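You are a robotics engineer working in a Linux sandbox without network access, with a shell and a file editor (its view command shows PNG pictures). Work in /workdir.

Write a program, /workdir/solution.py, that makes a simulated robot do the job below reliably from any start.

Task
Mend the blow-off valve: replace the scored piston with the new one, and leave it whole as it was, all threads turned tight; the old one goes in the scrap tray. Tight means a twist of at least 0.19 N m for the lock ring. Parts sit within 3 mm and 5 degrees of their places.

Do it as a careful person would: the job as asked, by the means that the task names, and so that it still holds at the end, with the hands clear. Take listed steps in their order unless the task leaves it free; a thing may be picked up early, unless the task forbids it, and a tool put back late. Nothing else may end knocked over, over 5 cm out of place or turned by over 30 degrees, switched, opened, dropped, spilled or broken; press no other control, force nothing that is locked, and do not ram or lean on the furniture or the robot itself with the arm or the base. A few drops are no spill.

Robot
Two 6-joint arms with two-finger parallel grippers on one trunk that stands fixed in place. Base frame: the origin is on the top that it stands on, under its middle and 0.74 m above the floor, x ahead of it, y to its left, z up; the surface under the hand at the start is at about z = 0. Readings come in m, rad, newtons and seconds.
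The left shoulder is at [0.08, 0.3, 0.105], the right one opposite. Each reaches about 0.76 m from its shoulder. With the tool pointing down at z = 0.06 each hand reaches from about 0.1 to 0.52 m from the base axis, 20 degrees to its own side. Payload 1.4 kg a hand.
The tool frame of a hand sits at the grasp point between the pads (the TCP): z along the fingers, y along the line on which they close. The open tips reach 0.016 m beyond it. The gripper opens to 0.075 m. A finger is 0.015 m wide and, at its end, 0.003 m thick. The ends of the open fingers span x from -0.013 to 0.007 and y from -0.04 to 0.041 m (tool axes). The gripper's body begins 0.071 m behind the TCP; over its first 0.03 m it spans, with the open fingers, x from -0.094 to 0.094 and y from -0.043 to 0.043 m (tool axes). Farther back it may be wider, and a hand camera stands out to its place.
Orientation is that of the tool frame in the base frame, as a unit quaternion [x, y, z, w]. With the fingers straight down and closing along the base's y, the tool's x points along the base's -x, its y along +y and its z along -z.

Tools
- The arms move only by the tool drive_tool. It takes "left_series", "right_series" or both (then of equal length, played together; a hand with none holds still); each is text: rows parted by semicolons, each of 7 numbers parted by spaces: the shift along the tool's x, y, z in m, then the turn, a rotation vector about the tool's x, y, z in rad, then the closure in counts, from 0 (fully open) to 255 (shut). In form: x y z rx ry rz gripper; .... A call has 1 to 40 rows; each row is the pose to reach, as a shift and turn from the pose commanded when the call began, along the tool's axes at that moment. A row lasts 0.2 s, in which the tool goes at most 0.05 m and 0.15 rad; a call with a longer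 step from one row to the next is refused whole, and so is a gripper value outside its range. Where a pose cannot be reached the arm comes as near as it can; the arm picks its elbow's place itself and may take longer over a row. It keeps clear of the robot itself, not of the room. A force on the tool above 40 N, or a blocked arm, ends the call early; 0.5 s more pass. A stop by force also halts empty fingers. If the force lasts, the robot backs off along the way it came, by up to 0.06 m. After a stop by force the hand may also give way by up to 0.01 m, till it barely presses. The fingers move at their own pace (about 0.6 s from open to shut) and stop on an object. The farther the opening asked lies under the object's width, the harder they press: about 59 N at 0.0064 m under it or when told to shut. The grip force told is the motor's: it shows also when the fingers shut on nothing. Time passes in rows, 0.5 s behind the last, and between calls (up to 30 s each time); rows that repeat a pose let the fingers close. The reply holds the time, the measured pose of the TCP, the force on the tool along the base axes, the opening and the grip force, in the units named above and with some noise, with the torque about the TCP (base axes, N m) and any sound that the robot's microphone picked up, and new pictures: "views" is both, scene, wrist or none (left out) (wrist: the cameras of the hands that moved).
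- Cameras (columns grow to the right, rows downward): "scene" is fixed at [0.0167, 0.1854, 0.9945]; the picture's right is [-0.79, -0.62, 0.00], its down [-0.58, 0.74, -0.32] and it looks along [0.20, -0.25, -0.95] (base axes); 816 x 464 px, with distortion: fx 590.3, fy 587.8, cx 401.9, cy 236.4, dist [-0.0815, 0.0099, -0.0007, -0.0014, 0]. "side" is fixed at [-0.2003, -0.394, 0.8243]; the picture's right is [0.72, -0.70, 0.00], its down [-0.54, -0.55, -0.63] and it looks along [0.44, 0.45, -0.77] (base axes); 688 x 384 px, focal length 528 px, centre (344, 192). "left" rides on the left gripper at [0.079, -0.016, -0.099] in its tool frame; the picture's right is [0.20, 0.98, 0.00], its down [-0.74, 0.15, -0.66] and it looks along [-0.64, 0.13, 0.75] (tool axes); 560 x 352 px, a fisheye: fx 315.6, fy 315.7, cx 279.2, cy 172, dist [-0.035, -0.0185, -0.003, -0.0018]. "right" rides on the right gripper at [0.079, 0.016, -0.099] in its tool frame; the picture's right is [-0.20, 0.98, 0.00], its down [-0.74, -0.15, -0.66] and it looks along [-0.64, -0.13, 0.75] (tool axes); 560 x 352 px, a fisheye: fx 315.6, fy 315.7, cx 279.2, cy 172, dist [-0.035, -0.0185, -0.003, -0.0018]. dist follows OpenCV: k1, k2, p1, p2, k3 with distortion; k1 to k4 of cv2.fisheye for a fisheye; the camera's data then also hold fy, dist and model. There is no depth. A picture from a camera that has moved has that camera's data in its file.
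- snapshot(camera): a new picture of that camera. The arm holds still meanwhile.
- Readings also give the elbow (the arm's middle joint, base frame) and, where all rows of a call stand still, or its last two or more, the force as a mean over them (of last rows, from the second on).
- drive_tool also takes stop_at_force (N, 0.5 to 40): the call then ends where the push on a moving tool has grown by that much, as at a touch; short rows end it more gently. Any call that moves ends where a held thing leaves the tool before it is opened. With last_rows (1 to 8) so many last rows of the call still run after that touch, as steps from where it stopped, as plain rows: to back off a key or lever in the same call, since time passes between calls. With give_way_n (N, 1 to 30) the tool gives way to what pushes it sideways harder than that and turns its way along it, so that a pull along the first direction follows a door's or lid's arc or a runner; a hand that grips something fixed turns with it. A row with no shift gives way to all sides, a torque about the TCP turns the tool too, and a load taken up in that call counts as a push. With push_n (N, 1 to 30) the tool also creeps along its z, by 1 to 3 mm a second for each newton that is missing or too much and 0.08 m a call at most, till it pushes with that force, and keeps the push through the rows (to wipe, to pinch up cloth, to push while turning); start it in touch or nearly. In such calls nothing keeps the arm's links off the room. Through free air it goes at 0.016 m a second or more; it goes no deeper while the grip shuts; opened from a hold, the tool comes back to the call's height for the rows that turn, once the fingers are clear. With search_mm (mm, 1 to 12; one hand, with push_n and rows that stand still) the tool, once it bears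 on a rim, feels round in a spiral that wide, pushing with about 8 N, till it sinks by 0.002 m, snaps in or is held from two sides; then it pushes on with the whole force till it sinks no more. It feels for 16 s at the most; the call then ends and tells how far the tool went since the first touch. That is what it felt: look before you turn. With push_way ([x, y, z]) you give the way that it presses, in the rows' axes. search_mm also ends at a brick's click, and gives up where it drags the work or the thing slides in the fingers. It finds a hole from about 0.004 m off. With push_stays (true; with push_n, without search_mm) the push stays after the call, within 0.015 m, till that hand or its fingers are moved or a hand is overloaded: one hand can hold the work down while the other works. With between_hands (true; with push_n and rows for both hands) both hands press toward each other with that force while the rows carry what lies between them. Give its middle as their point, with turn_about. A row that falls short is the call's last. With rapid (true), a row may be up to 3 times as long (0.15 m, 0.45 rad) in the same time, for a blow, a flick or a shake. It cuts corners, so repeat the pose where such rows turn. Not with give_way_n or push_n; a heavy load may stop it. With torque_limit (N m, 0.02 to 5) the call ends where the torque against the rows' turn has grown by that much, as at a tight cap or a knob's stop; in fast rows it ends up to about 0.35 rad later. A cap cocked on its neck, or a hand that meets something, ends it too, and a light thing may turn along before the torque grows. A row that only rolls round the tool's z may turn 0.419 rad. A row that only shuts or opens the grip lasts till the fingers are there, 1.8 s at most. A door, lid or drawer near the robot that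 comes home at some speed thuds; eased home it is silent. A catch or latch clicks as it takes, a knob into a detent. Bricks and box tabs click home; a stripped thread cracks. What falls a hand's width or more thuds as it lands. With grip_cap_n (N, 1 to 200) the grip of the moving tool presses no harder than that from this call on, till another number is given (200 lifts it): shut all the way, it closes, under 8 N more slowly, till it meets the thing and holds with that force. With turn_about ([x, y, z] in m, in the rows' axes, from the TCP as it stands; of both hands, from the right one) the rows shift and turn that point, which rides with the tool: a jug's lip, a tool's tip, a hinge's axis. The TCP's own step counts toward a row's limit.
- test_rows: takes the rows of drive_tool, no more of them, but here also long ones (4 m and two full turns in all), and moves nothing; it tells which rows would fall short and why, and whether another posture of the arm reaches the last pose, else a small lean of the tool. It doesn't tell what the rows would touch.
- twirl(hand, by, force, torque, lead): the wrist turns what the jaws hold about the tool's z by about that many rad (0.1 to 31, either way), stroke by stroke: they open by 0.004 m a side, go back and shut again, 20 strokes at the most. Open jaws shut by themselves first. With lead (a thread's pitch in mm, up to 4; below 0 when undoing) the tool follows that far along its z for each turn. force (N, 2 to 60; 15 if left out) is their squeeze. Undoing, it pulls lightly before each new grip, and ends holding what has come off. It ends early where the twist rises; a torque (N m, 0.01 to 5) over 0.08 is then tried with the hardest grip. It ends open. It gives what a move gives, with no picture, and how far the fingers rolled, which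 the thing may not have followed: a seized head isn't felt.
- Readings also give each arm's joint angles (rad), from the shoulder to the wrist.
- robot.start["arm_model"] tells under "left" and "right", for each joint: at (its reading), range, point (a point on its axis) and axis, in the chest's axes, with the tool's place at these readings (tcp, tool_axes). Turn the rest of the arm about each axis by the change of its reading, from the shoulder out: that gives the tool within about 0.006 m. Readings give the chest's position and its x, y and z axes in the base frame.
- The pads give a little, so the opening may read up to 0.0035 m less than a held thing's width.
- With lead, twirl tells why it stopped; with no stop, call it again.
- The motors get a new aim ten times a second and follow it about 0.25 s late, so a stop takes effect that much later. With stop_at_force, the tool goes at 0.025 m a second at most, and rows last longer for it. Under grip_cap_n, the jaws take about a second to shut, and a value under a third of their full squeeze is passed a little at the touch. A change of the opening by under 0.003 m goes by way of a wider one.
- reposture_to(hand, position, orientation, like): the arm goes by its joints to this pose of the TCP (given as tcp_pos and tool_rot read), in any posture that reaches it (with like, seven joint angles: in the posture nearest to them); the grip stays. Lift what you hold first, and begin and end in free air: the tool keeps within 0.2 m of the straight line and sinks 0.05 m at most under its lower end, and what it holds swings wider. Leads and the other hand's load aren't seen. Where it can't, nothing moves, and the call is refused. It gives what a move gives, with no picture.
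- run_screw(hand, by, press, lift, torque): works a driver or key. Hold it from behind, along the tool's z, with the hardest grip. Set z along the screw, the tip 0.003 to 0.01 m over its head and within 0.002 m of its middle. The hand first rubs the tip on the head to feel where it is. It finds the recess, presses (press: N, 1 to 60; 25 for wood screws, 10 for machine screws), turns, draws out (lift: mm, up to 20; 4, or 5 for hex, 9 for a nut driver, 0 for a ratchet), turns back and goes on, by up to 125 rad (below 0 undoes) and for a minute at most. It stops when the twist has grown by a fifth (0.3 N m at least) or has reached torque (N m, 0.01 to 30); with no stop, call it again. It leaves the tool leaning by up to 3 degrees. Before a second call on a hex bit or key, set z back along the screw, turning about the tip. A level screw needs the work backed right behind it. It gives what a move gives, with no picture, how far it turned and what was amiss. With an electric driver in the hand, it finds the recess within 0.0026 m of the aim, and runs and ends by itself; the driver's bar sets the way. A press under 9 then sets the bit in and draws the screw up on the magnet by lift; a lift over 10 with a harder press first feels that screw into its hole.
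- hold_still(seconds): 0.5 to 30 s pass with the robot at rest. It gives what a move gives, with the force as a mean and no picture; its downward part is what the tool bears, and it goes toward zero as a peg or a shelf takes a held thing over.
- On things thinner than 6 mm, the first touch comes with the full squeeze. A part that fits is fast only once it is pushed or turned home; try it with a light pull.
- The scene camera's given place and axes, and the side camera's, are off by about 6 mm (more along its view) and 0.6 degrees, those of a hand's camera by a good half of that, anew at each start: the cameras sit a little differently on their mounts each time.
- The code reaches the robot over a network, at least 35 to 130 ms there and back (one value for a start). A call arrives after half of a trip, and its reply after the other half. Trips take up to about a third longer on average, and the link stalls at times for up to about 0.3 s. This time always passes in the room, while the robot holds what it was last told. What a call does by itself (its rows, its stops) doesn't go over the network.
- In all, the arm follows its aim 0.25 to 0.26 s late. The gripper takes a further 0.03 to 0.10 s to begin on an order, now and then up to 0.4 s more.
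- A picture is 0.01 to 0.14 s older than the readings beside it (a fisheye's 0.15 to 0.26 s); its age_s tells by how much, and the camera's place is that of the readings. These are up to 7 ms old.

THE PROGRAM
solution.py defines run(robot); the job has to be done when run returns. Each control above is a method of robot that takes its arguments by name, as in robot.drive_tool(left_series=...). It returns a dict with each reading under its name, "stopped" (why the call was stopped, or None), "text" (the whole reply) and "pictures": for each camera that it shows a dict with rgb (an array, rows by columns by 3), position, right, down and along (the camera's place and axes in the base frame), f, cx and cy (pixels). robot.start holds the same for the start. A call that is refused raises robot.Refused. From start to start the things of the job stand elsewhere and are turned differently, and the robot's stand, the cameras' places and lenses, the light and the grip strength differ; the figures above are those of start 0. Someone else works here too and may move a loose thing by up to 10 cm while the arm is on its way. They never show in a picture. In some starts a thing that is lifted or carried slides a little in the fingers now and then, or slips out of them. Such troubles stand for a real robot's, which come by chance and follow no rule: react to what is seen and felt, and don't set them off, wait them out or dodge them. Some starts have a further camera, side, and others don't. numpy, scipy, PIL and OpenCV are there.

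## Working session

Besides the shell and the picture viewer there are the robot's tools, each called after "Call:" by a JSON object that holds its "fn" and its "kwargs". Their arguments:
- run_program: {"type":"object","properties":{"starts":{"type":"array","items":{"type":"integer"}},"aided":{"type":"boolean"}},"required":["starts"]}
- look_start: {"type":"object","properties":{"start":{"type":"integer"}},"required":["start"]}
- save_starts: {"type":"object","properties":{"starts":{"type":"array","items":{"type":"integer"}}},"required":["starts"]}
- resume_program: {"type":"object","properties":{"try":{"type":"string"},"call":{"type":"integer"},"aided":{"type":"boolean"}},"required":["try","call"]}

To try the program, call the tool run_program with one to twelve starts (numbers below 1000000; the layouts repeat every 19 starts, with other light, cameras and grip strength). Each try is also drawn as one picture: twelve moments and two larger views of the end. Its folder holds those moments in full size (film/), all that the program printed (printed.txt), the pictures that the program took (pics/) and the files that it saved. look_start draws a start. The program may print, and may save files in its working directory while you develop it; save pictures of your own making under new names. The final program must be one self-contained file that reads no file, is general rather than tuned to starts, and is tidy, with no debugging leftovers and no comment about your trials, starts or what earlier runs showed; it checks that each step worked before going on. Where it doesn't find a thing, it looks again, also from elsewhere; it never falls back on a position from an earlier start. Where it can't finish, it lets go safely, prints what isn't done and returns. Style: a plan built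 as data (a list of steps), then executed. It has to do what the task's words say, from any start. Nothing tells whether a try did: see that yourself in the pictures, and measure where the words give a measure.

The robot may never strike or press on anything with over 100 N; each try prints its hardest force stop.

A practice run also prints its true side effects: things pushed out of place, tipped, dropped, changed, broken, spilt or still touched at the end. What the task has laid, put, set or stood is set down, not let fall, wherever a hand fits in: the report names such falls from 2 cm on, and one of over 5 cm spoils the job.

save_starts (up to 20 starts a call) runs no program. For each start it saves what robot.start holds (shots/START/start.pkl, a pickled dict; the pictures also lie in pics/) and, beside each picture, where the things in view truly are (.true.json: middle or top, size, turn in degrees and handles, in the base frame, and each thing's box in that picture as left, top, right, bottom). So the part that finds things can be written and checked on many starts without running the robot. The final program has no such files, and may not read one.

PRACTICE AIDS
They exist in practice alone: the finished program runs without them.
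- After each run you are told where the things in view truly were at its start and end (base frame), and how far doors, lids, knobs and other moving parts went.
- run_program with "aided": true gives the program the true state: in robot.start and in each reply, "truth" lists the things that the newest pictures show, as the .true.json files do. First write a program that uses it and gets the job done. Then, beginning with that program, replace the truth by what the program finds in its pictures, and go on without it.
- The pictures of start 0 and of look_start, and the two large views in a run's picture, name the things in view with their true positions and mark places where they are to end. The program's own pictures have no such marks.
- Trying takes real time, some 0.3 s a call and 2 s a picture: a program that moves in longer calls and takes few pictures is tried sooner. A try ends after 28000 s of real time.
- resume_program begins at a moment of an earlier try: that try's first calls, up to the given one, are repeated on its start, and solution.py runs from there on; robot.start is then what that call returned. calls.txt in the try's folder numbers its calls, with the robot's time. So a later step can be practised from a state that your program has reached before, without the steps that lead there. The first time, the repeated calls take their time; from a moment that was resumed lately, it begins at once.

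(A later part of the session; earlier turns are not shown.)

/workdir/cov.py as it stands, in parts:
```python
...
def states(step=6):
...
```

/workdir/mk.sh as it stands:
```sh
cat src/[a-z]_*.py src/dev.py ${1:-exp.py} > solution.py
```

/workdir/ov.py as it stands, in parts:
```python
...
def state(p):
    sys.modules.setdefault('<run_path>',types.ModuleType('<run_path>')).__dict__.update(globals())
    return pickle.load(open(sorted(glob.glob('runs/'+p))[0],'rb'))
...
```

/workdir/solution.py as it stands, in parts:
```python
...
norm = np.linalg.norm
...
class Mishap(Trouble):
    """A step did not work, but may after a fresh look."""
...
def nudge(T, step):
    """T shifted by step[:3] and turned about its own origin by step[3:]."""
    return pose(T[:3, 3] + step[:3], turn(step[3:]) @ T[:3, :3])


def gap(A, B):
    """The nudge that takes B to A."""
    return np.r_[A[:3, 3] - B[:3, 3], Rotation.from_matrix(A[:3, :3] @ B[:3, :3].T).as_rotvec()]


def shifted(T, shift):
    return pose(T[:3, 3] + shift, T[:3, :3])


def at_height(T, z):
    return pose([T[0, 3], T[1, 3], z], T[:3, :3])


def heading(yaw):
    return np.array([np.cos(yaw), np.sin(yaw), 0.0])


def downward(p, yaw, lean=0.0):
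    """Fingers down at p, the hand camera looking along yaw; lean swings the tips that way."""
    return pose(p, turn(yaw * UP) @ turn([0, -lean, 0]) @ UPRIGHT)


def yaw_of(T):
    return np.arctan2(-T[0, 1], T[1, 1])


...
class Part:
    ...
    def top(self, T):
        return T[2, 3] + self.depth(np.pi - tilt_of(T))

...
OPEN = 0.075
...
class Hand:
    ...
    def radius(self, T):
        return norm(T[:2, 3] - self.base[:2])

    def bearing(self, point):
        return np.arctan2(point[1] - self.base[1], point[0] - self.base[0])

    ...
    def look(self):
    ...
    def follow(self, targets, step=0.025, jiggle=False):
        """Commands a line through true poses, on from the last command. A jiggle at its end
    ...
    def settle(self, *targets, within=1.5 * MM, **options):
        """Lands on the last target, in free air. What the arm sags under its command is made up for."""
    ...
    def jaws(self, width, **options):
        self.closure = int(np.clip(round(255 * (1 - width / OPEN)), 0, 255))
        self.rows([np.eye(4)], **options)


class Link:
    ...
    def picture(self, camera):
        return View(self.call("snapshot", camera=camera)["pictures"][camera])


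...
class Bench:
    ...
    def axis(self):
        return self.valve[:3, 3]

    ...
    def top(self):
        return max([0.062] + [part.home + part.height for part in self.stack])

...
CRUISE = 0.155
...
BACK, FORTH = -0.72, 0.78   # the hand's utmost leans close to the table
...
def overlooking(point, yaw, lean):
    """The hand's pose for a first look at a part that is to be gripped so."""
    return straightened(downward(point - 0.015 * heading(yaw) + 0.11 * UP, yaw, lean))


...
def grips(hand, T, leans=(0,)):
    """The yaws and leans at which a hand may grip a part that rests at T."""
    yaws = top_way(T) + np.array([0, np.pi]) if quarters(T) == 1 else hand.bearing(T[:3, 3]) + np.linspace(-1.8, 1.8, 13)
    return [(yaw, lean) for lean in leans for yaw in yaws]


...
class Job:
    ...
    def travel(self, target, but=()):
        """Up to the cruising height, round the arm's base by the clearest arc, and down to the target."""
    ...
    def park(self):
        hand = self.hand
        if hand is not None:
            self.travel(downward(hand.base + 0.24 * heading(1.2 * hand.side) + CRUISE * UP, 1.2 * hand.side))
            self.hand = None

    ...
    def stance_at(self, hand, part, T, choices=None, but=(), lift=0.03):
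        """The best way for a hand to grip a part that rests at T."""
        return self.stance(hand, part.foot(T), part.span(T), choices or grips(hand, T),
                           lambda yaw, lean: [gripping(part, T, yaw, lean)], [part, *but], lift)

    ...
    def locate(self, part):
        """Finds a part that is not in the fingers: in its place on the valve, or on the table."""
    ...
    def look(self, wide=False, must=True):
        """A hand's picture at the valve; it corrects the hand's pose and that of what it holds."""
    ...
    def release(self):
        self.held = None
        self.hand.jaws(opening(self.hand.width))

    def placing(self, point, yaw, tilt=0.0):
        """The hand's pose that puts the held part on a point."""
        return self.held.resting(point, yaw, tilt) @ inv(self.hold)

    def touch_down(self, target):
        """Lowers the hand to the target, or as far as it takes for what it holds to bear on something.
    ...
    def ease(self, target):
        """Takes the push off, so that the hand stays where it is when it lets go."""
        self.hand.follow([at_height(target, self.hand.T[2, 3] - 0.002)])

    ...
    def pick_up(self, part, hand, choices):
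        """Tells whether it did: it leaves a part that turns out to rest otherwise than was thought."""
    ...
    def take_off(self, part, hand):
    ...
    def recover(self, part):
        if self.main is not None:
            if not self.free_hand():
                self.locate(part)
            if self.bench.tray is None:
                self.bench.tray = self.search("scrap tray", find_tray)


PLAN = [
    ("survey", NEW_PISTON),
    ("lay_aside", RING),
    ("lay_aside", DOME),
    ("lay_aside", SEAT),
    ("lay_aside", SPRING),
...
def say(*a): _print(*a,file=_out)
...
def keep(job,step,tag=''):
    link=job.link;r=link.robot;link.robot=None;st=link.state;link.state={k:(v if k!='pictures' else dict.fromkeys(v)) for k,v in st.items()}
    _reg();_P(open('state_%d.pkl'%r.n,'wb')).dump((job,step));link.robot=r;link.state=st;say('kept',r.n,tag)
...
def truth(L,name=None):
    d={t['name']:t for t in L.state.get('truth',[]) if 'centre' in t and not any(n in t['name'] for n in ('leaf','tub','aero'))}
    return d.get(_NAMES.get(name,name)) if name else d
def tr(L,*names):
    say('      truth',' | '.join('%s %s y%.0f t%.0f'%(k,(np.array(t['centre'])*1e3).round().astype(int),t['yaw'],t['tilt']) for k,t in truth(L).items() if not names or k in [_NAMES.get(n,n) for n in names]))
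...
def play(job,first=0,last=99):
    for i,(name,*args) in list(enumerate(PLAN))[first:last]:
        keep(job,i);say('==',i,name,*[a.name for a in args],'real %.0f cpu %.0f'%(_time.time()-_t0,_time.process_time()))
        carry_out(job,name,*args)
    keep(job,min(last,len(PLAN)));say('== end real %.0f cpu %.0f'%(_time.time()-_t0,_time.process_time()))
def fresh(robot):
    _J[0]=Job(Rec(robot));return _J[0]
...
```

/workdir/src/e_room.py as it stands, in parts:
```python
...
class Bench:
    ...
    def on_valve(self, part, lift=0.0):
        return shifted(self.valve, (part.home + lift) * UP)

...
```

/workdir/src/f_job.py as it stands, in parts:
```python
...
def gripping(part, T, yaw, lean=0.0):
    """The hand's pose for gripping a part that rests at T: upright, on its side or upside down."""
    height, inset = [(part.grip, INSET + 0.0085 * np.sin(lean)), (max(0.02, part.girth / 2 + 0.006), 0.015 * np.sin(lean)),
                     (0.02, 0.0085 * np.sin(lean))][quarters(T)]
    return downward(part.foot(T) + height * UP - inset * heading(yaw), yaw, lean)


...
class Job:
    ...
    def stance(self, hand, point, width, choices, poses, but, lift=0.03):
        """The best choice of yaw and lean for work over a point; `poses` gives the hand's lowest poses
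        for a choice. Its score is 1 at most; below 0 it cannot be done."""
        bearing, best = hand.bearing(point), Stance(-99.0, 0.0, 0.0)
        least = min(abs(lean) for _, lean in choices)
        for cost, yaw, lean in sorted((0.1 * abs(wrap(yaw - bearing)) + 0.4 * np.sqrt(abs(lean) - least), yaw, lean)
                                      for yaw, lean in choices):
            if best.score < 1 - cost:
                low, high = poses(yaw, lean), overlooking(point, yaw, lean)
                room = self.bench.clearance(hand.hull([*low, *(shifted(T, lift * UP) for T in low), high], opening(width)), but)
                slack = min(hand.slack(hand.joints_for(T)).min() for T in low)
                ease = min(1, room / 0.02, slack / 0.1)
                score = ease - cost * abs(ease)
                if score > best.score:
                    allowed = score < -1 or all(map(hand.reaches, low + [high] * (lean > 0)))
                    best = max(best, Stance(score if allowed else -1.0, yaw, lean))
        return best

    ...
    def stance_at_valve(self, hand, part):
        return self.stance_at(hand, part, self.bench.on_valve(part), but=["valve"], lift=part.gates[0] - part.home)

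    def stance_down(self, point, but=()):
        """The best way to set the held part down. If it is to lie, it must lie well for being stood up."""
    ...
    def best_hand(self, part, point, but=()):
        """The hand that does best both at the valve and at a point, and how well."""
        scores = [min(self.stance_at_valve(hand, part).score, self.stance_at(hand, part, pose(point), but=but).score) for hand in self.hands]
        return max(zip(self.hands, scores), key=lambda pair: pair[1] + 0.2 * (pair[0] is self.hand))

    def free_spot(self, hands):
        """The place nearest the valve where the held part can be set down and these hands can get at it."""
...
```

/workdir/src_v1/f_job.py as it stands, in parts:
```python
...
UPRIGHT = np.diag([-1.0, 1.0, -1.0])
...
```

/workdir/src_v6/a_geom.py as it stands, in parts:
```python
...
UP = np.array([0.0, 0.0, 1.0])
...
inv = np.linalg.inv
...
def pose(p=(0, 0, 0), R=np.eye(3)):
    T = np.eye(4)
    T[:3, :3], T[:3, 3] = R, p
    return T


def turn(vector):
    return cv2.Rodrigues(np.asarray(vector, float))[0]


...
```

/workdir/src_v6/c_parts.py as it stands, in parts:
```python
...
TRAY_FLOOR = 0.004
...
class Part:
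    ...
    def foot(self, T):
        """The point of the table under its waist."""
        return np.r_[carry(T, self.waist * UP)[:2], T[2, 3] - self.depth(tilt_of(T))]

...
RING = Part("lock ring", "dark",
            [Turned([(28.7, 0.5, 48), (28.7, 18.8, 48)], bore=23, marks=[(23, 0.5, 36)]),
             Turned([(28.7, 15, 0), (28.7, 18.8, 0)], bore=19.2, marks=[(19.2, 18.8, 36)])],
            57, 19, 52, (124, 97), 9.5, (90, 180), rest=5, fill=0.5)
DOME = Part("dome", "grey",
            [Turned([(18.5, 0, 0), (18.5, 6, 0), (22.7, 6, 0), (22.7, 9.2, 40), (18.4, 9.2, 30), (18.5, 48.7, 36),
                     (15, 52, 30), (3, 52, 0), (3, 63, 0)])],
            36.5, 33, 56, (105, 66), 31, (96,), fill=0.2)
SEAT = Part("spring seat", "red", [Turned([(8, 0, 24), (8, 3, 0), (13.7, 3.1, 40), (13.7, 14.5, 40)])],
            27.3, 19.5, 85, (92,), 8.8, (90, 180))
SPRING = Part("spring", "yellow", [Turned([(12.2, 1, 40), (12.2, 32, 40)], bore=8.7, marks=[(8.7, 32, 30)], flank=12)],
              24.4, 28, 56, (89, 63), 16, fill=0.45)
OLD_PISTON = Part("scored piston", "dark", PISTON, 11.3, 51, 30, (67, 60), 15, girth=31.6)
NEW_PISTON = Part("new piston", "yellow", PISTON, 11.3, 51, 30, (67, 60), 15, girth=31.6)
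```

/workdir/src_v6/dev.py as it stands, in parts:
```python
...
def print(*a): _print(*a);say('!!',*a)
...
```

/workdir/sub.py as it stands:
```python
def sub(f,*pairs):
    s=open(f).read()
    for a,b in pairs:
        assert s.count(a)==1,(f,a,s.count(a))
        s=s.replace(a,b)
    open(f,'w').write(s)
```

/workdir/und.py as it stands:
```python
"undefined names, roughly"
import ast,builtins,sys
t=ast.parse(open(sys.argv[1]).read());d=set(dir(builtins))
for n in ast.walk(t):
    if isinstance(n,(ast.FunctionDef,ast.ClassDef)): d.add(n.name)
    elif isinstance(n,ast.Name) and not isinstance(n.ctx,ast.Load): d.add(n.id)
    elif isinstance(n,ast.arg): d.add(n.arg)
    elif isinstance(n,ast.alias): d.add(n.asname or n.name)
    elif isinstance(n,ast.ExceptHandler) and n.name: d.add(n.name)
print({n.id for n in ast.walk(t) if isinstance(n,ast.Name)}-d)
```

```bash
cd /workdir && python3 - <<'E'
from sub import sub
sub('src/f_job.py',("all(map(hand.reaches, low + [high] * (lean > 0)))","all(map(hand.reaches, [*low, high] if lean > 0.1 else low))"))
E
cat > sm.py <<'E'
"smoke test of the planner: where would the parts be laid, against where they were laid"
from cov import *
for lay,job in states(1).items():
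    b=job.bench;job.hand=job.main;out=[]
    for part in RING,DOME,SEAT,SPRING:
        job.held=part;b.stack.remove(part)
        T=b.on_valve(part);st=job.stance_at_valve(job.hand,part)
        job.hold=inv(gripping(part,T,st.yaw))@T;job.hold=pose(job.hold[:3,3]*[1,0,1],turn([0,job.lean+np.float64(0.01),0])@UPRIGHT)
        job.link.state[job.hand.name+'_width']=part.width
        p=job.free_spot([job.hand]);s=job.stance_down(p);b.loose[part]=pose(p)
        out.append('%s %.2f v%.2f'%(p[:2],s.score,st.score))
    job.held=None
    h,s=job.best_hand(OLD_PISTON,b.tray[:3,3]+TRAY_FLOOR*UP,['tray']);h2,s2=job.best_hand(NEW_PISTON,NEW_PISTON.foot(b.loose[NEW_PISTON]))
    print(lay,job.main.name[0],*out,'| old',h.name[0],'%.2f'%s,'new',h2.name[0],'%.2f'%s2,flush=True)
E
time python3 sm.py
```

```text
0 r [ 0.35 -0.29] 1.00 v1.00 [ 0.08 -0.1 ] 0.91 v1.00 [ 0.3  -0.13] 0.94 v1.00 [0.11 0.04] 0.90 v1.00 | old r 1.00 new r 0.82
1 l [0.24 0.38] 1.00 v1.00 [0.24 0.22] 0.97 v1.00 [0.35 0.41] 1.00 v1.00 [0.26 0.04] 0.94 v1.00 | old l 1.00 new l 0.94
2 r [ 0.35 -0.26] 1.00 v1.00 [ 0.08 -0.1 ] 0.91 v1.00 [ 0.26 -0.34] 1.00 v1.00 [0.11 0.05] 0.99 v1.00 | old r 1.00 new r 0.97
3 l [0.17 0.04] 1.00 v1.00 [0.2  0.16] 1.00 v1.00 [0.36 0.17] 1.00 v0.91 [0.29 0.16] 0.97 v1.00 | old r 0.88 new l 1.00
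4 l [0.11 0.1 ] 0.97 v1.00 [ 0.14 -0.01] 1.00 v1.00 [0.28 0.25] 1.00 v1.00 [0.3  0.17] 1.00 v1.00 | old r 1.00 new l 1.00
5 l [0.26 0.29] 1.00 v1.00 [0.34 0.38] 1.00 v1.00 [0.35 0.25] 0.97 v1.00 [0.12 0.02] 1.00 v1.00 | old l 1.00 new l 1.00
6 l [0.24 0.19] 1.00 v1.00 [0.32 0.13] 1.00 v1.00 [0.3  0.28] 1.00 v1.00 [ 0.11 -0.04] 0.99 v1.00 | old r 1.00 new l 1.00
7 l [0.15 0.11] 1.00 v1.00 [0.3  0.29] 1.00 v1.00 [ 0.15 -0.01] 1.00 v1.00 [0.4  0.34] 1.00 v1.00 | old l 1.00 new l 1.00
8 l [0.12 0.1 ] 1.00 v1.00 [0.28 0.23] 1.00 v1.00 [ 0.14 -0.01] 1.00 v1.00 [0.36 0.2 ] 1.00 v1.00 | old l 0.85 new l 1.00
9 r [ 0.17 -0.07] 1.00 v1.00 [0.14 0.04] 1.00 v1.00 [ 0.2  -0.16] 1.00 v1.00 [0.22 0.01] 0.94 v1.00 | old r 1.00 new l 0.77
10 l [0.15 0.08] 1.00 v1.00 [0.3  0.25] 1.00 v1.00 [ 0.15 -0.02] 1.00 v1.00 [0.22 0.2 ] 1.00 v1.00 | old l 0.82 new l 0.39
11 l [0.17 0.05] 1.00 v1.00 [0.32 0.25] 1.00 v1.00 [0.23 0.22] 0.94 v1.00 [0.2  0.14] 0.94 v1.00 | old l 0.85 new l 0.97
12 l [0.17 0.04] 1.00 v1.00 [0.3  0.19] 1.00 v1.00 [0.2  0.14] 1.00 v0.94 [0.1  0.11] 0.97 v1.00 | old r 0.88 new l 1.00
13 l [0.24 0.25] 1.00 v1.00 [0.24 0.37] 1.00 v1.00 [0.32 0.07] 0.97 v1.00 [0.1  0.11] 0.87 v1.00 | old l 1.00 new l 0.40
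14 r [ 0.11 -0.1 ] 0.97 v1.00 [0.14 0.02] 1.00 v1.00 [ 0.34 -0.34] 1.00 v1.00 [ 0.35 -0.14] 0.90 v1.00 | old r 1.00 new r 0.94
15 l [0.26 0.23] 1.00 v1.00 [0.08 0.11] 0.89 v1.00 [0.34 0.16] 0.92 v1.00 [0.11 0.02] 0.84 v1.00 | old l 0.88 new l 0.97
16 r [ 0.18 -0.07] 0.97 v1.00 [0.14 0.04] 1.00 v1.00 [ 0.2  -0.17] 1.00 v1.00 [ 0.08 -0.11] 0.94 v1.00 | old r 1.00 new l 0.69
17 l [0.17 0.13] 0.97 v1.00 [0.32 0.25] 1.00 v1.00 [0.23 0.22] 0.94 v1.00 [ 0.14 -0.01] 1.00 v1.00 | old l 0.82 new l 1.00
18 l [0.24 0.35] 1.00 v1.00 [0.08 0.11] 0.94 v1.00 [0.32 0.08] 0.94 v1.00 [0.32 0.16] 0.94 v1.00 | old l 1.00 new l 1.00
real	0m14.865s
user	0m14.916s
sys	0m0.084s
```

```bash
cd /workdir && cat > exp14.py <<'E'
def shove(job,part,way):
    "stand a part against the trunk's foot"
    b=job.bench;dest=(0.055+part.radius)*heading(way);T=b.loose[part]
    opts=[]
    for h in job.hands:
        st=job.stance_at(h,part,pose(dest),grips(h,pose(dest),(0.55,FORTH)))
        st0=job.stance_at(h,part,T,grips(h,T,[st.lean]))
        opts.append((min(st.score,st0.score),h.name,h,st))
    score,_,h,st=max(opts);say('SHOVE',part.name,dest,h.name,score,st)
    if score<0: return
    job.pick_up(part,h,grips(h,T,[st.lean]))
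    job.travel(overlooking(dest,st.yaw,st.lean))
    above=lambda z:job.placing(dest+z*UP,st.yaw)
    h.settle(shifted(above(0.025),-0.008*heading(st.yaw)),step=0.012);h.settle(above(0.006),step=0.008)
    job.touch_down(above(0));job.ease(above(0));job.release()
    h.follow([at_height(h.T,part.top(pose(dest))+0.03),overlooking(dest,st.yaw,st.lean)],step=0.012)
    job.park();job.locate(part);say('SHOVED');tr(job.link,part.name)
@guarded
def run(robot):
    job=fresh(robot);play(job,0,6)
    rng=np.random.default_rng(int(job.bench.axis[0]*1e6))
    for i in range(6,11):
        part=PLAN[i][1];ways=[w for w in rng.uniform(-1,1,30) if all(norm((0.055+part.radius)*heading(w)-o.foot(T))>0.05+o.radius for o,T in job.bench.loose.items() if o is not part)]
        if ways:
            try: shove(job,part,ways[0])
            except Mishap as m:
                say('SHOVE FAILED',m);job.recover(part)
        play(job,i,i+1)
    play(job,11)
E
sh mk.sh exp14.py && python3 und.py solution.py
```

```text
set()
```

Call:
{"fn": "run_program", "kwargs": {"starts": [1005,2001,2004], "aided": true}}

```text
start 1005: the program ran to its end; ended at 1339 s after 687 calls; force stops 0; side effects: none; picture: runs/026_start1005/film.png
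truly, at the start (base frame, m): new piston middle [0.22, 0.021, 0.027], turned -80.0 degrees; valve dome middle [0.315, 0.08, 0.088], turned -90.0 degrees; lock ring middle [0.315, 0.08, 0.062], turned -90.0 degrees; scrap top [0.3, -0.11, 0.004], turned -90.0 degrees; scrap tray middle [0.3, -0.11, 0.015], turned -90.0 degrees; leaflet middle [0.58, 0.058, 0.133], turned -93.0 degrees; aerosol can middle [0.73, -0.48, 0.098], turned -76.0 degrees
truly, at the end (base frame, m): valve dome middle [0.315, 0.081, 0.088], turned -107.0 degrees; lock ring middle [0.315, 0.08, 0.062], turned -83.0 degrees; scored piston middle [0.299, -0.108, 0.031], turned 162.0 degrees; scrap top [0.3, -0.11, 0.004], turned -90.0 degrees
The lock ring is home, at a twist of 0.77 N m as read.

start 2001: the program ran to its end; ended at 1035 s after 617 calls; force stops 0; side effects: none; picture: runs/026_start2001/film.png
truly, at the start (base frame, m): new piston middle [0.149, 0.136, 0.027], turned -44.0 degrees; valve dome middle [0.215, 0.03, 0.088], turned -90.0 degrees; lock ring middle [0.215, 0.03, 0.062], turned -90.0 degrees; scrap top [0.2, -0.16, 0.004], turned -90.0 degrees; scrap tray middle [0.2, -0.16, 0.015], turned -90.0 degrees; leaflet middle [0.494, 0.047, 0.133], turned -91.0 degrees; aerosol can middle [0.63, -0.53, 0.098], turned -76.0 degrees; sealed tub middle [0.63, 0.58, 0.025], turned -104.0 degrees
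truly, at the end (base frame, m): new piston middle [0.215, 0.03, 0.057], turned -88.0 degrees; valve dome middle [0.215, 0.03, 0.088], turned 150.0 degrees; lock ring middle [0.215, 0.03, 0.062], turned -68.0 degrees; scored piston middle [0.201, -0.158, 0.031], turned 155.0 degrees; scrap top [0.2, -0.16, 0.004], turned -90.0 degrees; scrap tray middle [0.2, -0.16, 0.015], turned -90.0 degrees
put_on (new piston): the new piston is not where it should be
The lock ring is home, at a twist of 0.87 N m as read.

start 2004: the program ran to its end; ended at 1350 s after 764 calls; force stops 0; side effects: none; picture: runs/026_start2004/film.png
truly, at the start (base frame, m): new piston middle [0.328, 0.117, 0.027], turned -143.0 degrees; valve dome middle [0.315, -0.07, 0.088], turned -90.0 degrees; lock ring middle [0.315, -0.07, 0.062], turned -90.0 degrees; scrap top [0.3, -0.26, 0.004], turned -90.0 degrees; scrap tray middle [0.3, -0.26, 0.015], turned -90.0 degrees; leaflet middle [0.541, -0.071, 0.133], turned -86.0 degrees; sealed tub middle [0.73, 0.48, 0.025], turned -104.0 degrees
truly, at the end (base frame, m): new piston middle [0.315, -0.07, 0.057], turned -141.0 degrees; valve dome middle [0.315, -0.071, 0.088], turned -139.0 degrees; lock ring middle [0.315, -0.07, 0.062], turned -135.0 degrees; scored piston middle [0.303, -0.256, 0.031], turned -122.0 degrees; scrap top [0.3, -0.26, 0.004], turned -90.0 degrees; scrap tray middle [0.3, -0.26, 0.015], turned -90.0 degrees
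The lock ring is home, at a twist of 0.89 N m as read.
```

```bash
cd /workdir; for s in 1005 2001 2004; do echo == $s; grep -A1 "^SHOVE\|^!!\|STOP\|TEXT" runs/026_start$s/out.txt | grep "SHOVE\|^!!\|STOP\|TEXT\|truth" | cut -c1-170 | sed 's/np.float64//g'; grep "truth new piston" runs/026_start$s/out.txt | tail -1; done
```

```text
== 1005
SHOVE new piston [ 0.1 -0.   0. ] right 0.2618263799932615 Stance(score=(0.2618263799932615), yaw=(3.0359511037338893), lean=0.78)
SHOVED
      truth new piston [ 81 -19  27] y26 t0
SHOVE spring [ 0.1 -0.   0. ] right 0.22313043277516614 Stance(score=(0.22313043277516614), yaw=(2.7645084909450928), lean=0.78)
SHOVED
      truth piston spring [ 76 -38  16] y-6 t0
SHOVE spring seat [ 0.1 -0.   0. ] right 0.2434777646195218 Stance(score=(0.2434777646195218), yaw=(2.7514487884407126), lean=0.78)
SHOVED
      truth spring seat [ 77 -33   8] y-26 t0
SHOVE dome [ 0.1 -0.   0. ] right 0.45531281877881125 Stance(score=(0.45531281877881125), yaw=(2.7154535420890262), lean=0.78)
SHOVED
      truth valve dome [ 89 -30  31] y-50 t0
SHOVE lock ring [0.1 0.  0. ] left 0.6881667390674913 Stance(score=(0.6881667390674913), yaw=(-2.7065540900281997), lean=0.78)
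SHOVED
      truth lock ring [90 18 10] y115 t0
!! The lock ring is home, at a twist of 0.77 N m as read.
      truth new piston [315  80  57] y-57 t0
== 2001
SHOVE new piston [0.  0.1 0. ] left 0.18336014007414086 Stance(score=(0.18336014007414086), yaw=(-2.517602729262012), lean=0.78)
SHOVED
      truth new piston [58 49 27] y-90 t0
!! put_on (new piston): the new piston is not where it should be
SHOVE spring [0.1 0.  0. ] left -0.44050935463829205 Stance(score=(-0.44050935463829205), yaw=(-2.7470835812089645), lean=0.78)
SHOVE spring seat [ 0.1 -0.   0. ] right -0.1109991316542589 Stance(score=(-0.1109991316542589), yaw=(3.0536755887101736), lean=0.78)
SHOVE dome [0.1 0.  0. ] left 0.12508111392931637 Stance(score=(0.12508111392931637), yaw=(-2.4149228219598236), lean=0.78)
SHOVED
      truth valve dome [87 15 31] y160 t0
SHOVE lock ring [ 0.1 -0.   0. ] right 0.32681425633406785 Stance(score=(0.32681425633406785), yaw=(3.0003852260699655), lean=0.55)
SHOVED
      truth lock ring [ 90 -30  10] y11 t0
!! The lock ring is home, at a twist of 0.87 N m as read.
      truth new piston [215  30  57] y-88 t0
== 2004
SHOVE new piston [ 0.  -0.1  0. ] right 0.18107734272433887 Stance(score=(0.18107734272433887), yaw=(2.5179041359741197), lean=0.78)
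SHOVED
      truth new piston [ 49 -59  27] y-57 t0
SHOVE spring [ 0.1 -0.   0. ] left 0.03805682179178749 Stance(score=(0.03805682179178749), yaw=(-3.050136223894722), lean=0.78)
SHOVED
      truth piston spring [ 71 -16  16] y-167 t0
SHOVE spring seat [ 0.1 -0.   0. ] left 0.14270149501885465 Stance(score=(0.14270149501885465), yaw=(-3.043158278517817), lean=0.78)
SHOVED
      truth spring seat [ 70 -12   8] y-135 t0
SHOVE dome [ 0.1 -0.   0. ] right 0.41674743805782105 Stance(score=(0.41674743805782105), yaw=(2.733978804811498), lean=0.78)
SHOVED
      truth valve dome [ 71 -42  31] y-28 t0
SHOVE lock ring [0.1 0.1 0. ] left 0.7181667390674912 Stance(score=(0.7181667390674912), yaw=(-2.4834007673905276), lean=0.78)
SHOVED
      truth lock ring [56 58 10] y180 t0
!! The lock ring is home, at a twist of 0.89 N m as read.
      truth new piston [315 -70  57] y-141 t0
```

```bash
cd /workdir && n=$(grep -n "^!! put_on (new piston)" runs/026_start2001/out.txt | cut -d: -f1); sed -n "$((n-22)),$((n+45))p" runs/026_start2001/out.txt | grep -v "stance\|fit valve" | cut -c1-170
```

```text
#204 40 t382 l [  9.9 129.7 156.4] tilt [-0.3 -0.1] roll -62 F [0.4, -0.1, -0.6] Tz 0.11 w 32.9 0.0
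#205 16 t385 l [-67.9  83.1 110.5] tilt [-0.2  0.4] roll -77 F [-0.2, -0.1, -1.4] Tz 0.0 w 32.9 0.1
#206 1 t386 l [-67.9  83.1 110.6] tilt [-0.1  0.3] roll -77 F [-0.4, -0.3, -1.4] Tz 0.0 w 32.9 0.1
      fit scored piston 0.73 [-1.1 -1.7  0.4 -0.4  0.6  0.2] at [48.8 48.8  0.3]
      fit scored piston 0.73 [-1.1 -1.7  0.4 -0.4  0.6  0.2] at [48.8 48.8  0.2]
      colour new piston 0.87 0.00
         try 0.73 merit 26 tilt 1 way 33
         try 0.66 merit 15 tilt 91 way -137
         try 0.65 merit 15 tilt 90 way -137
      found new piston (array([49. , 48.9,  0.3]), 'tilt 1 way 33')
      truth new piston [58 49 27] y-90 t0
      found new piston (array([49. , 48.9,  0.3]), 'tilt 1 way 33')
      truth new piston [58 49 27] y-90 t0
#208 2 t388 l [-67.9  83.  110.6] tilt [-0.1  0.3] roll -77 F [-0.4, -0.7, -0.7] Tz 0.0 w 32.9 0.1
#209 14 t392 l [-150.7   20.3   80.7] tilt [-32.4 -24.2] roll -53 F [-0.9, 0.6, -0.4] Tz 0.02 w 32.9 0.0
      fit scored piston 0.22 [ 5.6  6.4  5.  -0.   0.   0. ] at [54.6 55.3  5.2]
      fit scored piston 0.20 [10.1 -2.2  5.2 -0.5 -0.2 -0.2] at [59.1 46.7  5.4]
      colour new piston 0.00 0.00
      found new piston None
      truth new piston [102   7  27] y-92 t0
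      found new piston None
      truth new piston [102   7  27] y-92 t0
!! put_on (new piston): the new piston is not where it should be
-- recover new piston
-- free_hand
-- locate new piston
-- park
#211 40 t401 l [ 60.7 362.  155. ] tilt [-0.2  0.4] roll -24 F [2.2, -0.5, 1.9] Tz -0.11 w 32.9 0.0
#212 22 t406 l [-60.  491.8 154.6] tilt [-0.1  0.1] roll -0 F [0.6, 1.2, 2.0] Tz 0.03 w 32.9 0.1
         try 0.80 merit 41 tilt 1 way 108
         try 0.56 merit 12 tilt 89 way 2
         try 0.58 merit 14 tilt 90 way -172
         try 0.58 merit 15 tilt 90 way -164
         try 0.56 merit 12 tilt 90 way -125
         try 0.58 merit 15 tilt 90 way -84
         try 0.59 merit 16 tilt 90 way -63
      found new piston (array([93.8,  8.2, -0.2]), 'tilt 1 way 108')
      truth new piston [102   7  27] y-92 t0
-- pick_up new piston left
-- park
#219 40 t419 l [ 32.  104.2 154.7] tilt [-0.1  0. ] roll -61 F [4.3, -4.8, 4.3] Tz 0.07 w 32.9 0.0
#220 14 t423 l [-36.   53.7 110.2] tilt [-0.3  0.2] roll -72 F [-0.9, 1.3, 0.4] Tz 0.04 w 32.9 0.1
#221 1 t424 l [-36.   53.7 110.2] tilt [-0.3  0.2] roll -72 F [0.0, 0.2, 0.1] Tz -0.04 w 32.9 0.0
      fit scored piston 0.80 [-0.8 -0.5  1.4 -0.9  0.8  0.1] at [93.   7.6  1.2]
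      fit scored piston 0.80 [-0.7 -0.5  1.4 -0.9  0.8  0.2] at [93.1  7.7  1.3]
      colour new piston 0.67 0.00
         try 0.79 merit 31 tilt 1 way 46
         try 0.56 merit 7 tilt 90 way 105
         try 0.62 merit 12 tilt 90 way -127
         try 0.65 merit 7 tilt 90 way -41
      found new piston (array([93.3,  7.9,  1.3]), 'tilt 1 way 49')
      truth new piston [102   7  27] y-92 t0
      found new piston (array([93.3,  7.9,  1.3]), 'tilt 1 way 49')
      truth new piston [102   7  27] y-92 t0
#223 2 t426 l [-35.9  53.8 110.2] tilt [-0.3  0.2] roll -72 F [-0.9, 1.3, -1.8] Tz 0.03 w 32.9 0.0
#224 14 t429 l [-107.7  -19.4   80.3] tilt [-28.2 -28.6] roll -52 F [5.6, -4.9, 2.3] Tz -0.04 w 32.9 0.1
      fit scored piston 0.81 [-1.4 -0.5  0.9 -1.2  1.3  0.3] at [91.9  7.4  2.2]
      fit scored piston 0.81 [-1.4 -0.5  0.9 -1.2  1.2  0.3] at [91.8  7.4  2.1]
      colour new piston 0.83 0.00
      found new piston (array([92.2,  7.7,  2.1]), 'tilt 2 way 43')
```

```bash
cd /workdir && rm -rf src_v7 && cp -r src src_v7 && cat > exp15.py <<'E'
def drop(job,part,dest,f):
    hand,b=job.hand,job.bench
    height=max(CRUISE,b.top+0.012+job.overhang)
    a=at_height(hand.T,height);e=downward(dest*[1,1,0]+height*UP,yaw_of(a)+hand.bearing(dest)-hand.bearing(a[:3,3]))
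    mid=nudge(a,f*gap(e,a));hand.follow([a,mid])
    say('DROP',part.name,'from',(hand.T[:3,3]-b.axis)*1e3)
    hand.closure=int(255*(1-(hand.width+0.006)/OPEN));job.held=None
    try: hand.follow([nudge(mid,0.05*gap(e,a)/norm(gap(e,a)[:3]))])
    except Mishap: pass
    hand.jaws(OPEN)
    job.travel(downward(b.axis-0.05*heading(hand.bearing(b.axis))+CRUISE*UP,hand.bearing(b.axis)));hand.look();t=truth(job.link,part.name)
    job.park();job.link.picture('scene');t=truth(job.link,part.name) or t
    if 'side' in job.link.state['pictures']: job.link.picture('side');t=truth(job.link,part.name) or t
    say('LANDED',part.name,None if t is None else ((np.array(t['centre'])*1e3-V).round(),t['tilt']),'n',job.link.robot.n)
@guarded
def run(robot):
    global V
    V=np.array([t for t in robot.start['truth'] if t['name']=='lock ring'][0]['centre'])*[1e3,1e3,0]
    job=fresh(robot);play(job,0,1);b=job.bench
    rng=np.random.default_rng(int(job.bench.axis[0]*1e6))
    for part in RING,DOME,SEAT,SPRING,OLD_PISTON:
        job.take_off(part,job.main)
        drop(job,part,b.tray[:3,3] if part is OLD_PISTON else job.free_spot([job.main]),rng.uniform(0,1 if part is OLD_PISTON else 0.6))
    keep(job,5)
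E
sh mk.sh exp15.py && python3 und.py solution.py
```

```text
set()
```

Call:
{"fn": "run_program", "kwargs": {"starts": [2002,2003,2005,2006,2007,2008,2009,2010], "aided": true}}

```text
start 2002: the program ran to its end; ended at 300 s after 143 calls; force stops 0; side effects: bv spring is still touched; picture: runs/027_start2002/film.png
truly, at the start (base frame, m): new piston middle [0.408, 0.214, 0.027], turned -144.0 degrees; valve dome middle [0.315, 0.13, 0.088], turned -90.0 degrees; lock ring middle [0.315, 0.13, 0.062], turned -90.0 degrees; scrap top [0.3, -0.06, 0.004], turned -90.0 degrees; leaflet middle [0.585, 0.181, 0.133], turned -94.0 degrees; scrap tray middle [0.3, -0.06, 0.015], turned -90.0 degrees; aerosol can middle [0.73, -0.43, 0.098], turned -76.0 degrees
truly, at the end (base frame, m): new piston middle [0.408, 0.214, 0.027], turned -144.0 degrees; piston spring middle [0.315, 0.13, 0.072], turned -91.0 degrees; spring seat middle [0.224, -0.018, 0.008], turned 55.0 degrees; valve dome middle [0.185, 0.123, 0.02], turned -114.0 degrees; lock ring middle [0.145, 0.076, 0.01], turned -82.0 degrees; scored piston middle [0.315, 0.13, 0.057], turned -90.0 degrees; scrap top [0.3, -0.06, 0.004], turned -90.0 degrees; scrap tray middle [0.3, -0.06, 0.015], turned -90.0 degrees; leaflet middle [0.585, 0.181, 0.133], turned -94.0 degrees
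id not close on the {part.name}")
<run_path>.Mishap: the fingers did not close on the scored piston

start 2003: the program ran to its end; ended at 350 s after 169 calls; force stops 0; side effects: bv ring on the floor; bv worn was dropped, not set down; picture: runs/027_start2003/film.png
truly, at the start (base frame, m): new piston middle [0.363, 0.029, 0.027], turned -30.0 degrees; valve dome middle [0.265, 0.08, 0.088], turned -90.0 degrees; lock ring middle [0.265, 0.08, 0.062], turned -90.0 degrees; scrap top [0.25, -0.11, 0.004], turned -90.0 degrees; leaflet middle [0.532, 0.154, 0.133], turned -83.0 degrees; scrap tray middle [0.25, -0.11, 0.015], turned -90.0 degrees; aerosol can middle [0.68, -0.48, 0.098], turned -76.0 degrees; sealed tub middle [0.68, 0.63, 0.025], turned -104.0 degrees
truly, at the end (base frame, m): new piston middle [0.363, 0.029, 0.027], turned -30.0 degrees; piston spring middle [0.096, 0.073, 0.012], turned -88.0 degrees; spring seat middle [0.17, 0.138, 0.008], turned 142.0 degrees; valve dome middle [0.008, 0.201, 0.02], turned -108.0 degrees; scored piston middle [0.279, -0.136, 0.02], turned -169.0 degrees; scrap top [0.252, -0.11, 0.004], turned -90.0 degrees

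start 2005: the program ran to its end; ended at 241 s after 114 calls; force stops 0; side effects: none; picture: runs/027_start2005/film.png
truly, at the start (base frame, m): new piston middle [0.14, 0.243, 0.027], turned 153.0 degrees; valve dome middle [0.315, 0.08, 0.088], turned -90.0 degrees; lock ring middle [0.315, 0.08, 0.062], turned -90.0 degrees; scrap top [0.3, -0.11, 0.004], turned -90.0 degrees; scrap tray middle [0.3, -0.11, 0.015], turned -90.0 degrees; leaflet middle [0.544, 0.092, 0.133], turned -95.0 degrees; aerosol can middle [0.73, -0.48, 0.098], turned -76.0 degrees
truly, at the end (base frame, m): new piston middle [0.14, 0.243, 0.027], turned 153.0 degrees; piston spring middle [0.314, 0.08, 0.073], turned -90.0 degrees; valve dome middle [0.285, 0.089, 0.113], turned -96.0 degrees; lock ring middle [0.219, 0.103, 0.01], turned -55.0 degrees; scored piston middle [0.316, 0.08, 0.057], turned -90.0 degrees; scrap top [0.3, -0.11, 0.004], turned -90.0 degrees; scrap tray middle [0.3, -0.11, 0.015], turned -90.0 degrees; leaflet middle [0.544, 0.092, 0.133], turned -95.0 degrees
ishap("the valve is not where it should be")
<run_path>.Mishap: the valve is not where it should be

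start 2006: the program ran to its end; ended at 251 s after 121 calls; force stops 0; side effects: none; picture: runs/027_start2006/film.png
truly, at the start (base frame, m): new piston middle [0.12, 0.151, 0.027], turned -87.0 degrees; valve dome middle [0.315, 0.08, 0.088], turned -90.0 degrees; lock ring middle [0.315, 0.08, 0.062], turned -90.0 degrees; scrap top [0.3, -0.11, 0.004], turned -90.0 degrees; leaflet middle [0.556, 0.156, 0.133], turned -94.0 degrees; scrap tray middle [0.3, -0.11, 0.015], turned -90.0 degrees; aerosol can middle [0.73, -0.48, 0.098], turned -76.0 degrees
truly, at the end (base frame, m): new piston middle [0.12, 0.151, 0.027], turned -87.0 degrees; piston spring middle [0.316, 0.08, 0.072], turned -90.0 degrees; valve dome middle [0.111, 0.072, 0.02], turned -136.0 degrees; lock ring middle [0.217, 0.067, 0.01], turned -73.0 degrees; scored piston middle [0.316, 0.08, 0.057], turned -90.0 degrees; scrap top [0.3, -0.11, 0.004], turned -90.0 degrees; scrap tray middle [0.3, -0.11, 0.015], turned -90.0 degrees; leaflet middle [0.556, 0.156, 0.133], turned -94.0 degrees
aise Mishap("the fingers have shut on nothing")
<run_path>.Mishap: the fingers have shut on nothing

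start 2007: the program ran to its end; ended at 355 s after 165 calls; force stops 0; side effects: bv seat on the floor; bv worn was dropped, not set down; picture: runs/027_start2007/film.png
truly, at the start (base frame, m): new piston middle [0.401, 0.213, 0.027], turned 136.0 degrees; valve dome middle [0.315, 0.03, 0.088], turned -90.0 degrees; lock ring middle [0.315, 0.03, 0.062], turned -90.0 degrees; scrap top [0.3, -0.16, 0.004], turned -90.0 degrees; scrap tray middle [0.3, -0.16, 0.015], turned -90.0 degrees; leaflet middle [0.573, 0.096, 0.133], turned -85.0 degrees; aerosol can middle [0.73, -0.53, 0.098], turned -76.0 degrees; sealed tub middle [0.73, 0.58, 0.025], turned -104.0 degrees
truly, at the end (base frame, m): new piston middle [0.401, 0.213, 0.027], turned 136.0 degrees; piston spring middle [0.239, -0.008, 0.012], turned -1.0 degrees; valve dome middle [0.156, 0.137, 0.02], turned -48.0 degrees; lock ring middle [0.063, -0.113, 0.01], turned -52.0 degrees; scored piston middle [0.311, -0.175, 0.02], turned -13.0 degrees; scrap top [0.301, -0.169, 0.004], turned -89.0 degrees; scrap tray middle [0.301, -0.169, 0.015], turned -89.0 degrees

start 2008: the program ran to its end; ended at 345 s after 170 calls; force stops 0; side effects: bv spring on the floor; bv worn was dropped, not set down; picture: runs/027_start2008/film.png
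truly, at the start (base frame, m): new piston middle [0.102, -0.018, 0.027], turned -1.0 degrees; valve dome middle [0.215, 0.08, 0.088], turned -90.0 degrees; lock ring middle [0.215, 0.08, 0.062], turned -90.0 degrees; scrap top [0.2, -0.11, 0.004], turned -90.0 degrees; leaflet middle [0.469, 0.131, 0.133], turned -76.0 degrees; scrap tray middle [0.2, -0.11, 0.015], turned -90.0 degrees; aerosol can middle [0.63, -0.48, 0.098], turned -76.0 degrees
truly, at the end (base frame, m): new piston middle [0.102, -0.018, 0.027], turned -1.0 degrees; spring seat middle [0.255, 0.132, 0.018], turned 90.0 degrees; valve dome middle [0.229, 0.176, 0.022], turned 45.0 degrees; lock ring middle [0.231, 0.386, 0.01], turned 32.0 degrees; scored piston middle [0.28, 0.003, 0.027], turned 11.0 degrees; scrap top [0.199, -0.115, 0.004], turned -92.0 degrees; scrap tray middle [0.199, -0.115, 0.015], turned -92.0 degrees

start 2009: the program ran to its end; ended at 336 s after 162 calls; force stops 0; side effects: bv worn was dropped, not set down; picture: runs/027_start2009/film.png
truly, at the start (base frame, m): new piston middle [0.182, 0.112, 0.027], turned -13.0 degrees; valve dome middle [0.265, -0.02, 0.088], turned -90.0 degrees; lock ring middle [0.265, -0.02, 0.062], turned -90.0 degrees; scrap top [0.25, -0.21, 0.004], turned -90.0 degrees; leaflet middle [0.498, -0.154, 0.133], turned -80.0 degrees; scrap tray middle [0.25, -0.21, 0.015], turned -90.0 degrees; sealed tub middle [0.68, 0.53, 0.025], turned -104.0 degrees; aerosol can middle [0.68, -0.58, 0.098], turned -76.0 degrees
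truly, at the end (base frame, m): new piston middle [0.182, 0.112, 0.027], turned -13.0 degrees; piston spring middle [0.131, 0.186, 0.016], turned 166.0 degrees; spring seat middle [0.139, -0.004, 0.008], turned -129.0 degrees; valve dome middle [0.189, -0.161, 0.02], turned -12.0 degrees; lock ring middle [0.105, -0.047, 0.01], turned -33.0 degrees; scored piston middle [0.327, -0.134, 0.016], turned -118.0 degrees; scrap top [0.255, -0.215, 0.004], turned -96.0 degrees; scrap tray middle [0.255, -0.215, 0.015], turned -96.0 degrees

start 2010: the program ran to its end; ended at 214 s after 96 calls; force stops 0; side effects: bv ring on the floor; picture: runs/027_start2010/film.png
truly, at the start (base frame, m): new piston middle [0.158, 0.195, 0.027], turned 27.0 degrees; valve dome middle [0.215, 0.08, 0.088], turned -90.0 degrees; lock ring middle [0.215, 0.08, 0.062], turned -90.0 degrees; scrap top [0.2, -0.11, 0.004], turned -90.0 degrees; leaflet middle [0.478, 0.054, 0.133], turned -106.0 degrees; scrap tray middle [0.2, -0.11, 0.015], turned -90.0 degrees; aerosol can middle [0.63, -0.48, 0.098], turned -76.0 degrees; sealed tub middle [0.63, 0.63, 0.025], turned -104.0 degrees
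truly, at the end (base frame, m): new piston middle [0.158, 0.195, 0.027], turned 27.0 degrees; valve dome middle [0.215, 0.08, 0.088], turned -101.0 degrees; lock ring middle [0.687, 1.389, -0.711], turned 73.0 degrees; scrap top [0.2, -0.11, 0.004], turned -90.0 degrees; scrap tray middle [0.2, -0.11, 0.015], turned -90.0 degrees; leaflet middle [0.478, 0.054, 0.133], turned -106.0 degrees
ped in row 13 (left hand): the held thing left the tool; the commanded pose is now the measured one
```

```bash
cd /workdir; for d in runs/027_*; do echo == $d; grep "^DROP\|^LANDED\|STOP" $d/out.txt | cut -c1-120 | awk '/^DROP/{printf "%s  ", $0; next}{print}' ; done
```

```text
== runs/027_start2002
DROP lock ring from [-52.4 -12.5 153.5]  LANDED lock ring (array([-159.,  -54.,   10.]), 180) n 85
DROP dome from [-58.7   1.5 153.9]  LANDED dome (array([-130.,   -7.,   20.]), 96) n 102
DROP spring seat from [ -7.   -1.4 152.4]  LANDED spring seat (array([-3., -3., 95.]), 12) n 119
DROP spring from [-10.4  -5.5 155.5]  LANDED spring (array([ 0.,  0., 72.]), 0) n 136
== runs/027_start2003
DROP lock ring from [-50.    3.2 155.2]  LANDED lock ring (array([-2144.,   149.,  -711.]), 90) n 89
DROP dome from [-67.8  -4.  155.1]  LANDED dome (array([-256.,  123.,   20.]), 96) n 111
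DROP spring seat from [-71.9  -1.6 154.9]  LANDED spring seat (array([-95.,  58.,   8.]), 180) n 130
DROP spring from [-24.1  -0.5 154.9]  LANDED spring (array([-169.,   -7.,   12.]), 90) n 148
DROP scored piston from [ -12.5 -150.8  154.1]  LANDED scored piston (array([  14., -216.,   20.]), 90) n 169
== runs/027_start2005
DROP lock ring from [-84.6   1.3 154.8]  LANDED lock ring (array([-96.,  23.,  10.]), 0) n 88
DROP dome from [-10.6   0.4 152.3]  LANDED dome (array([-30.,   8., 113.]), 55) n 109
== runs/027_start2006
DROP lock ring from [-88.7 -23.2 155.4]  LANDED lock ring (array([-98., -13.,  10.]), 0) n 91
DROP dome from [ -8.2  -0.9 153. ]  LANDED dome (array([-28.,   3., 114.]), 51) n 113
== runs/027_start2007
DROP lock ring from [-68.3 -19.  153.4]  LANDED lock ring (array([-252., -143.,   10.]), 0) n 89
DROP dome from [-70.1   2.  152.3]  LANDED dome (array([-119.,   -3.,   20.]), 96) n 108
DROP spring seat from [-14.2  -5.3 153.9]  LANDED spring seat (array([-2150.,   181.,  -726.]), 90) n 127
DROP spring from [-23.7  -7.4 153. ]  LANDED spring (array([-76., -38.,  12.]), 90) n 146
DROP scored piston from [ -16.1 -150.9  152.6]  LANDED scored piston (array([  -4., -205.,   20.]), 90) n 165
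== runs/027_start2008
DROP lock ring from [ 12.1  71.5 153.8]  LANDED lock ring (array([ 16., 306.,  10.]), 180) n 91
DROP dome from [  9.8  46.5 152.9]  LANDED dome (array([11., 82., 23.]), 112) n 112
DROP spring seat from [ 13.2  46.6 155.3]  LANDED spring seat (array([28., 49., 22.]), 158) n 130
DROP spring from [  9.   40.5 153.4]  LANDED spring (array([-1023.,  1269.,  -728.]), 90) n 152
DROP scored piston from [ -6.  -70.8 153.4]  LANDED scored piston (array([ 65., -77.,  27.]), 0) n 170
== runs/027_start2009
DROP lock ring from [-67.5 -27.2 154.3]  LANDED lock ring (array([-156.,  -27.,   10.]), 0) n 85
DROP dome from [-21.6  -5.4 154.2]  LANDED dome (array([ -79., -141.,   20.]), 96) n 105
DROP spring seat from [-30.2  -1.7 154.5]  LANDED spring seat (array([-126.,   16.,    8.]), 180) n 123
DROP spring from [ -4.3  -0.7 153.2]  LANDED spring (array([-134.,  206.,   16.]), 0) n 141
DROP scored piston from [ -1.2 -23.7 153.6]  LANDED scored piston (array([  62., -114.,   16.]), 90) n 162
== runs/027_start2010
DROP lock ring from [ 12.3  40.  154.8]  LANDED lock ring (array([ 472., 1309., -711.]), 90) n 85
   # 96 drive_tool STOP stopped in row 13 (left hand): the held thing left the tool; the commanded pose is now the measu
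```

```bash
cd /workdir && cat > exp16.py <<'E'
_travel=Job.travel;_todo={};_rng=[None]
def travel(job,target,but=()):
    hand,b,part=job.hand,job.bench,job.held
    if part in _todo and (('valve' in but)==_todo[part]) and abs(job.lean)<0.1:
        height=max(CRUISE,b.top+0.012+job.overhang)
        a,e=[downward(T[:3,3]*[1,1,0]+height*UP,yaw_of(T)) for T in (hand.T,target)]
        mids=[M for f in _rng[0].uniform(0,1,30) for M in [nudge(a,f*gap(e,a))] if norm(M[:2,3]-b.axis[:2])>0.065 and hand.radius(M)>0.17]
        if mids:
            del _todo[part];mid=mids[0];hand.follow([a,mid])
            say('DROP',part.name,'from',(hand.T[:3,3]-b.axis)*1e3)
            hand.closure=int(255*(1-(hand.width+0.006)/OPEN))
            try: hand.follow([nudge(mid,0.02*gap(e,a)/norm(gap(e,a)[:3]))])
            except Mishap: pass
            hand.jaws(0);raise Mishap('dropped')
    return _travel(job,target,but)
Job.travel=travel
@guarded
def run(robot):
    job=fresh(robot);play(job,0,1)
    _rng[0]=rng=np.random.default_rng(int(job.bench.axis[0]*1e6))
    _todo.update({p:bool(rng.integers(2)) for p in (RING,DOME,SEAT,SPRING)});_todo[OLD_PISTON]=False;_todo[NEW_PISTON]=True
    for i in range(1,12):
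        try: play(job,i,i+1)
        except Trouble as t:
            print('FAILED',PLAN[i][0],PLAN[i][1].name,t);return
E
sh mk.sh exp16.py && python3 und.py solution.py
```

```text
set()
```

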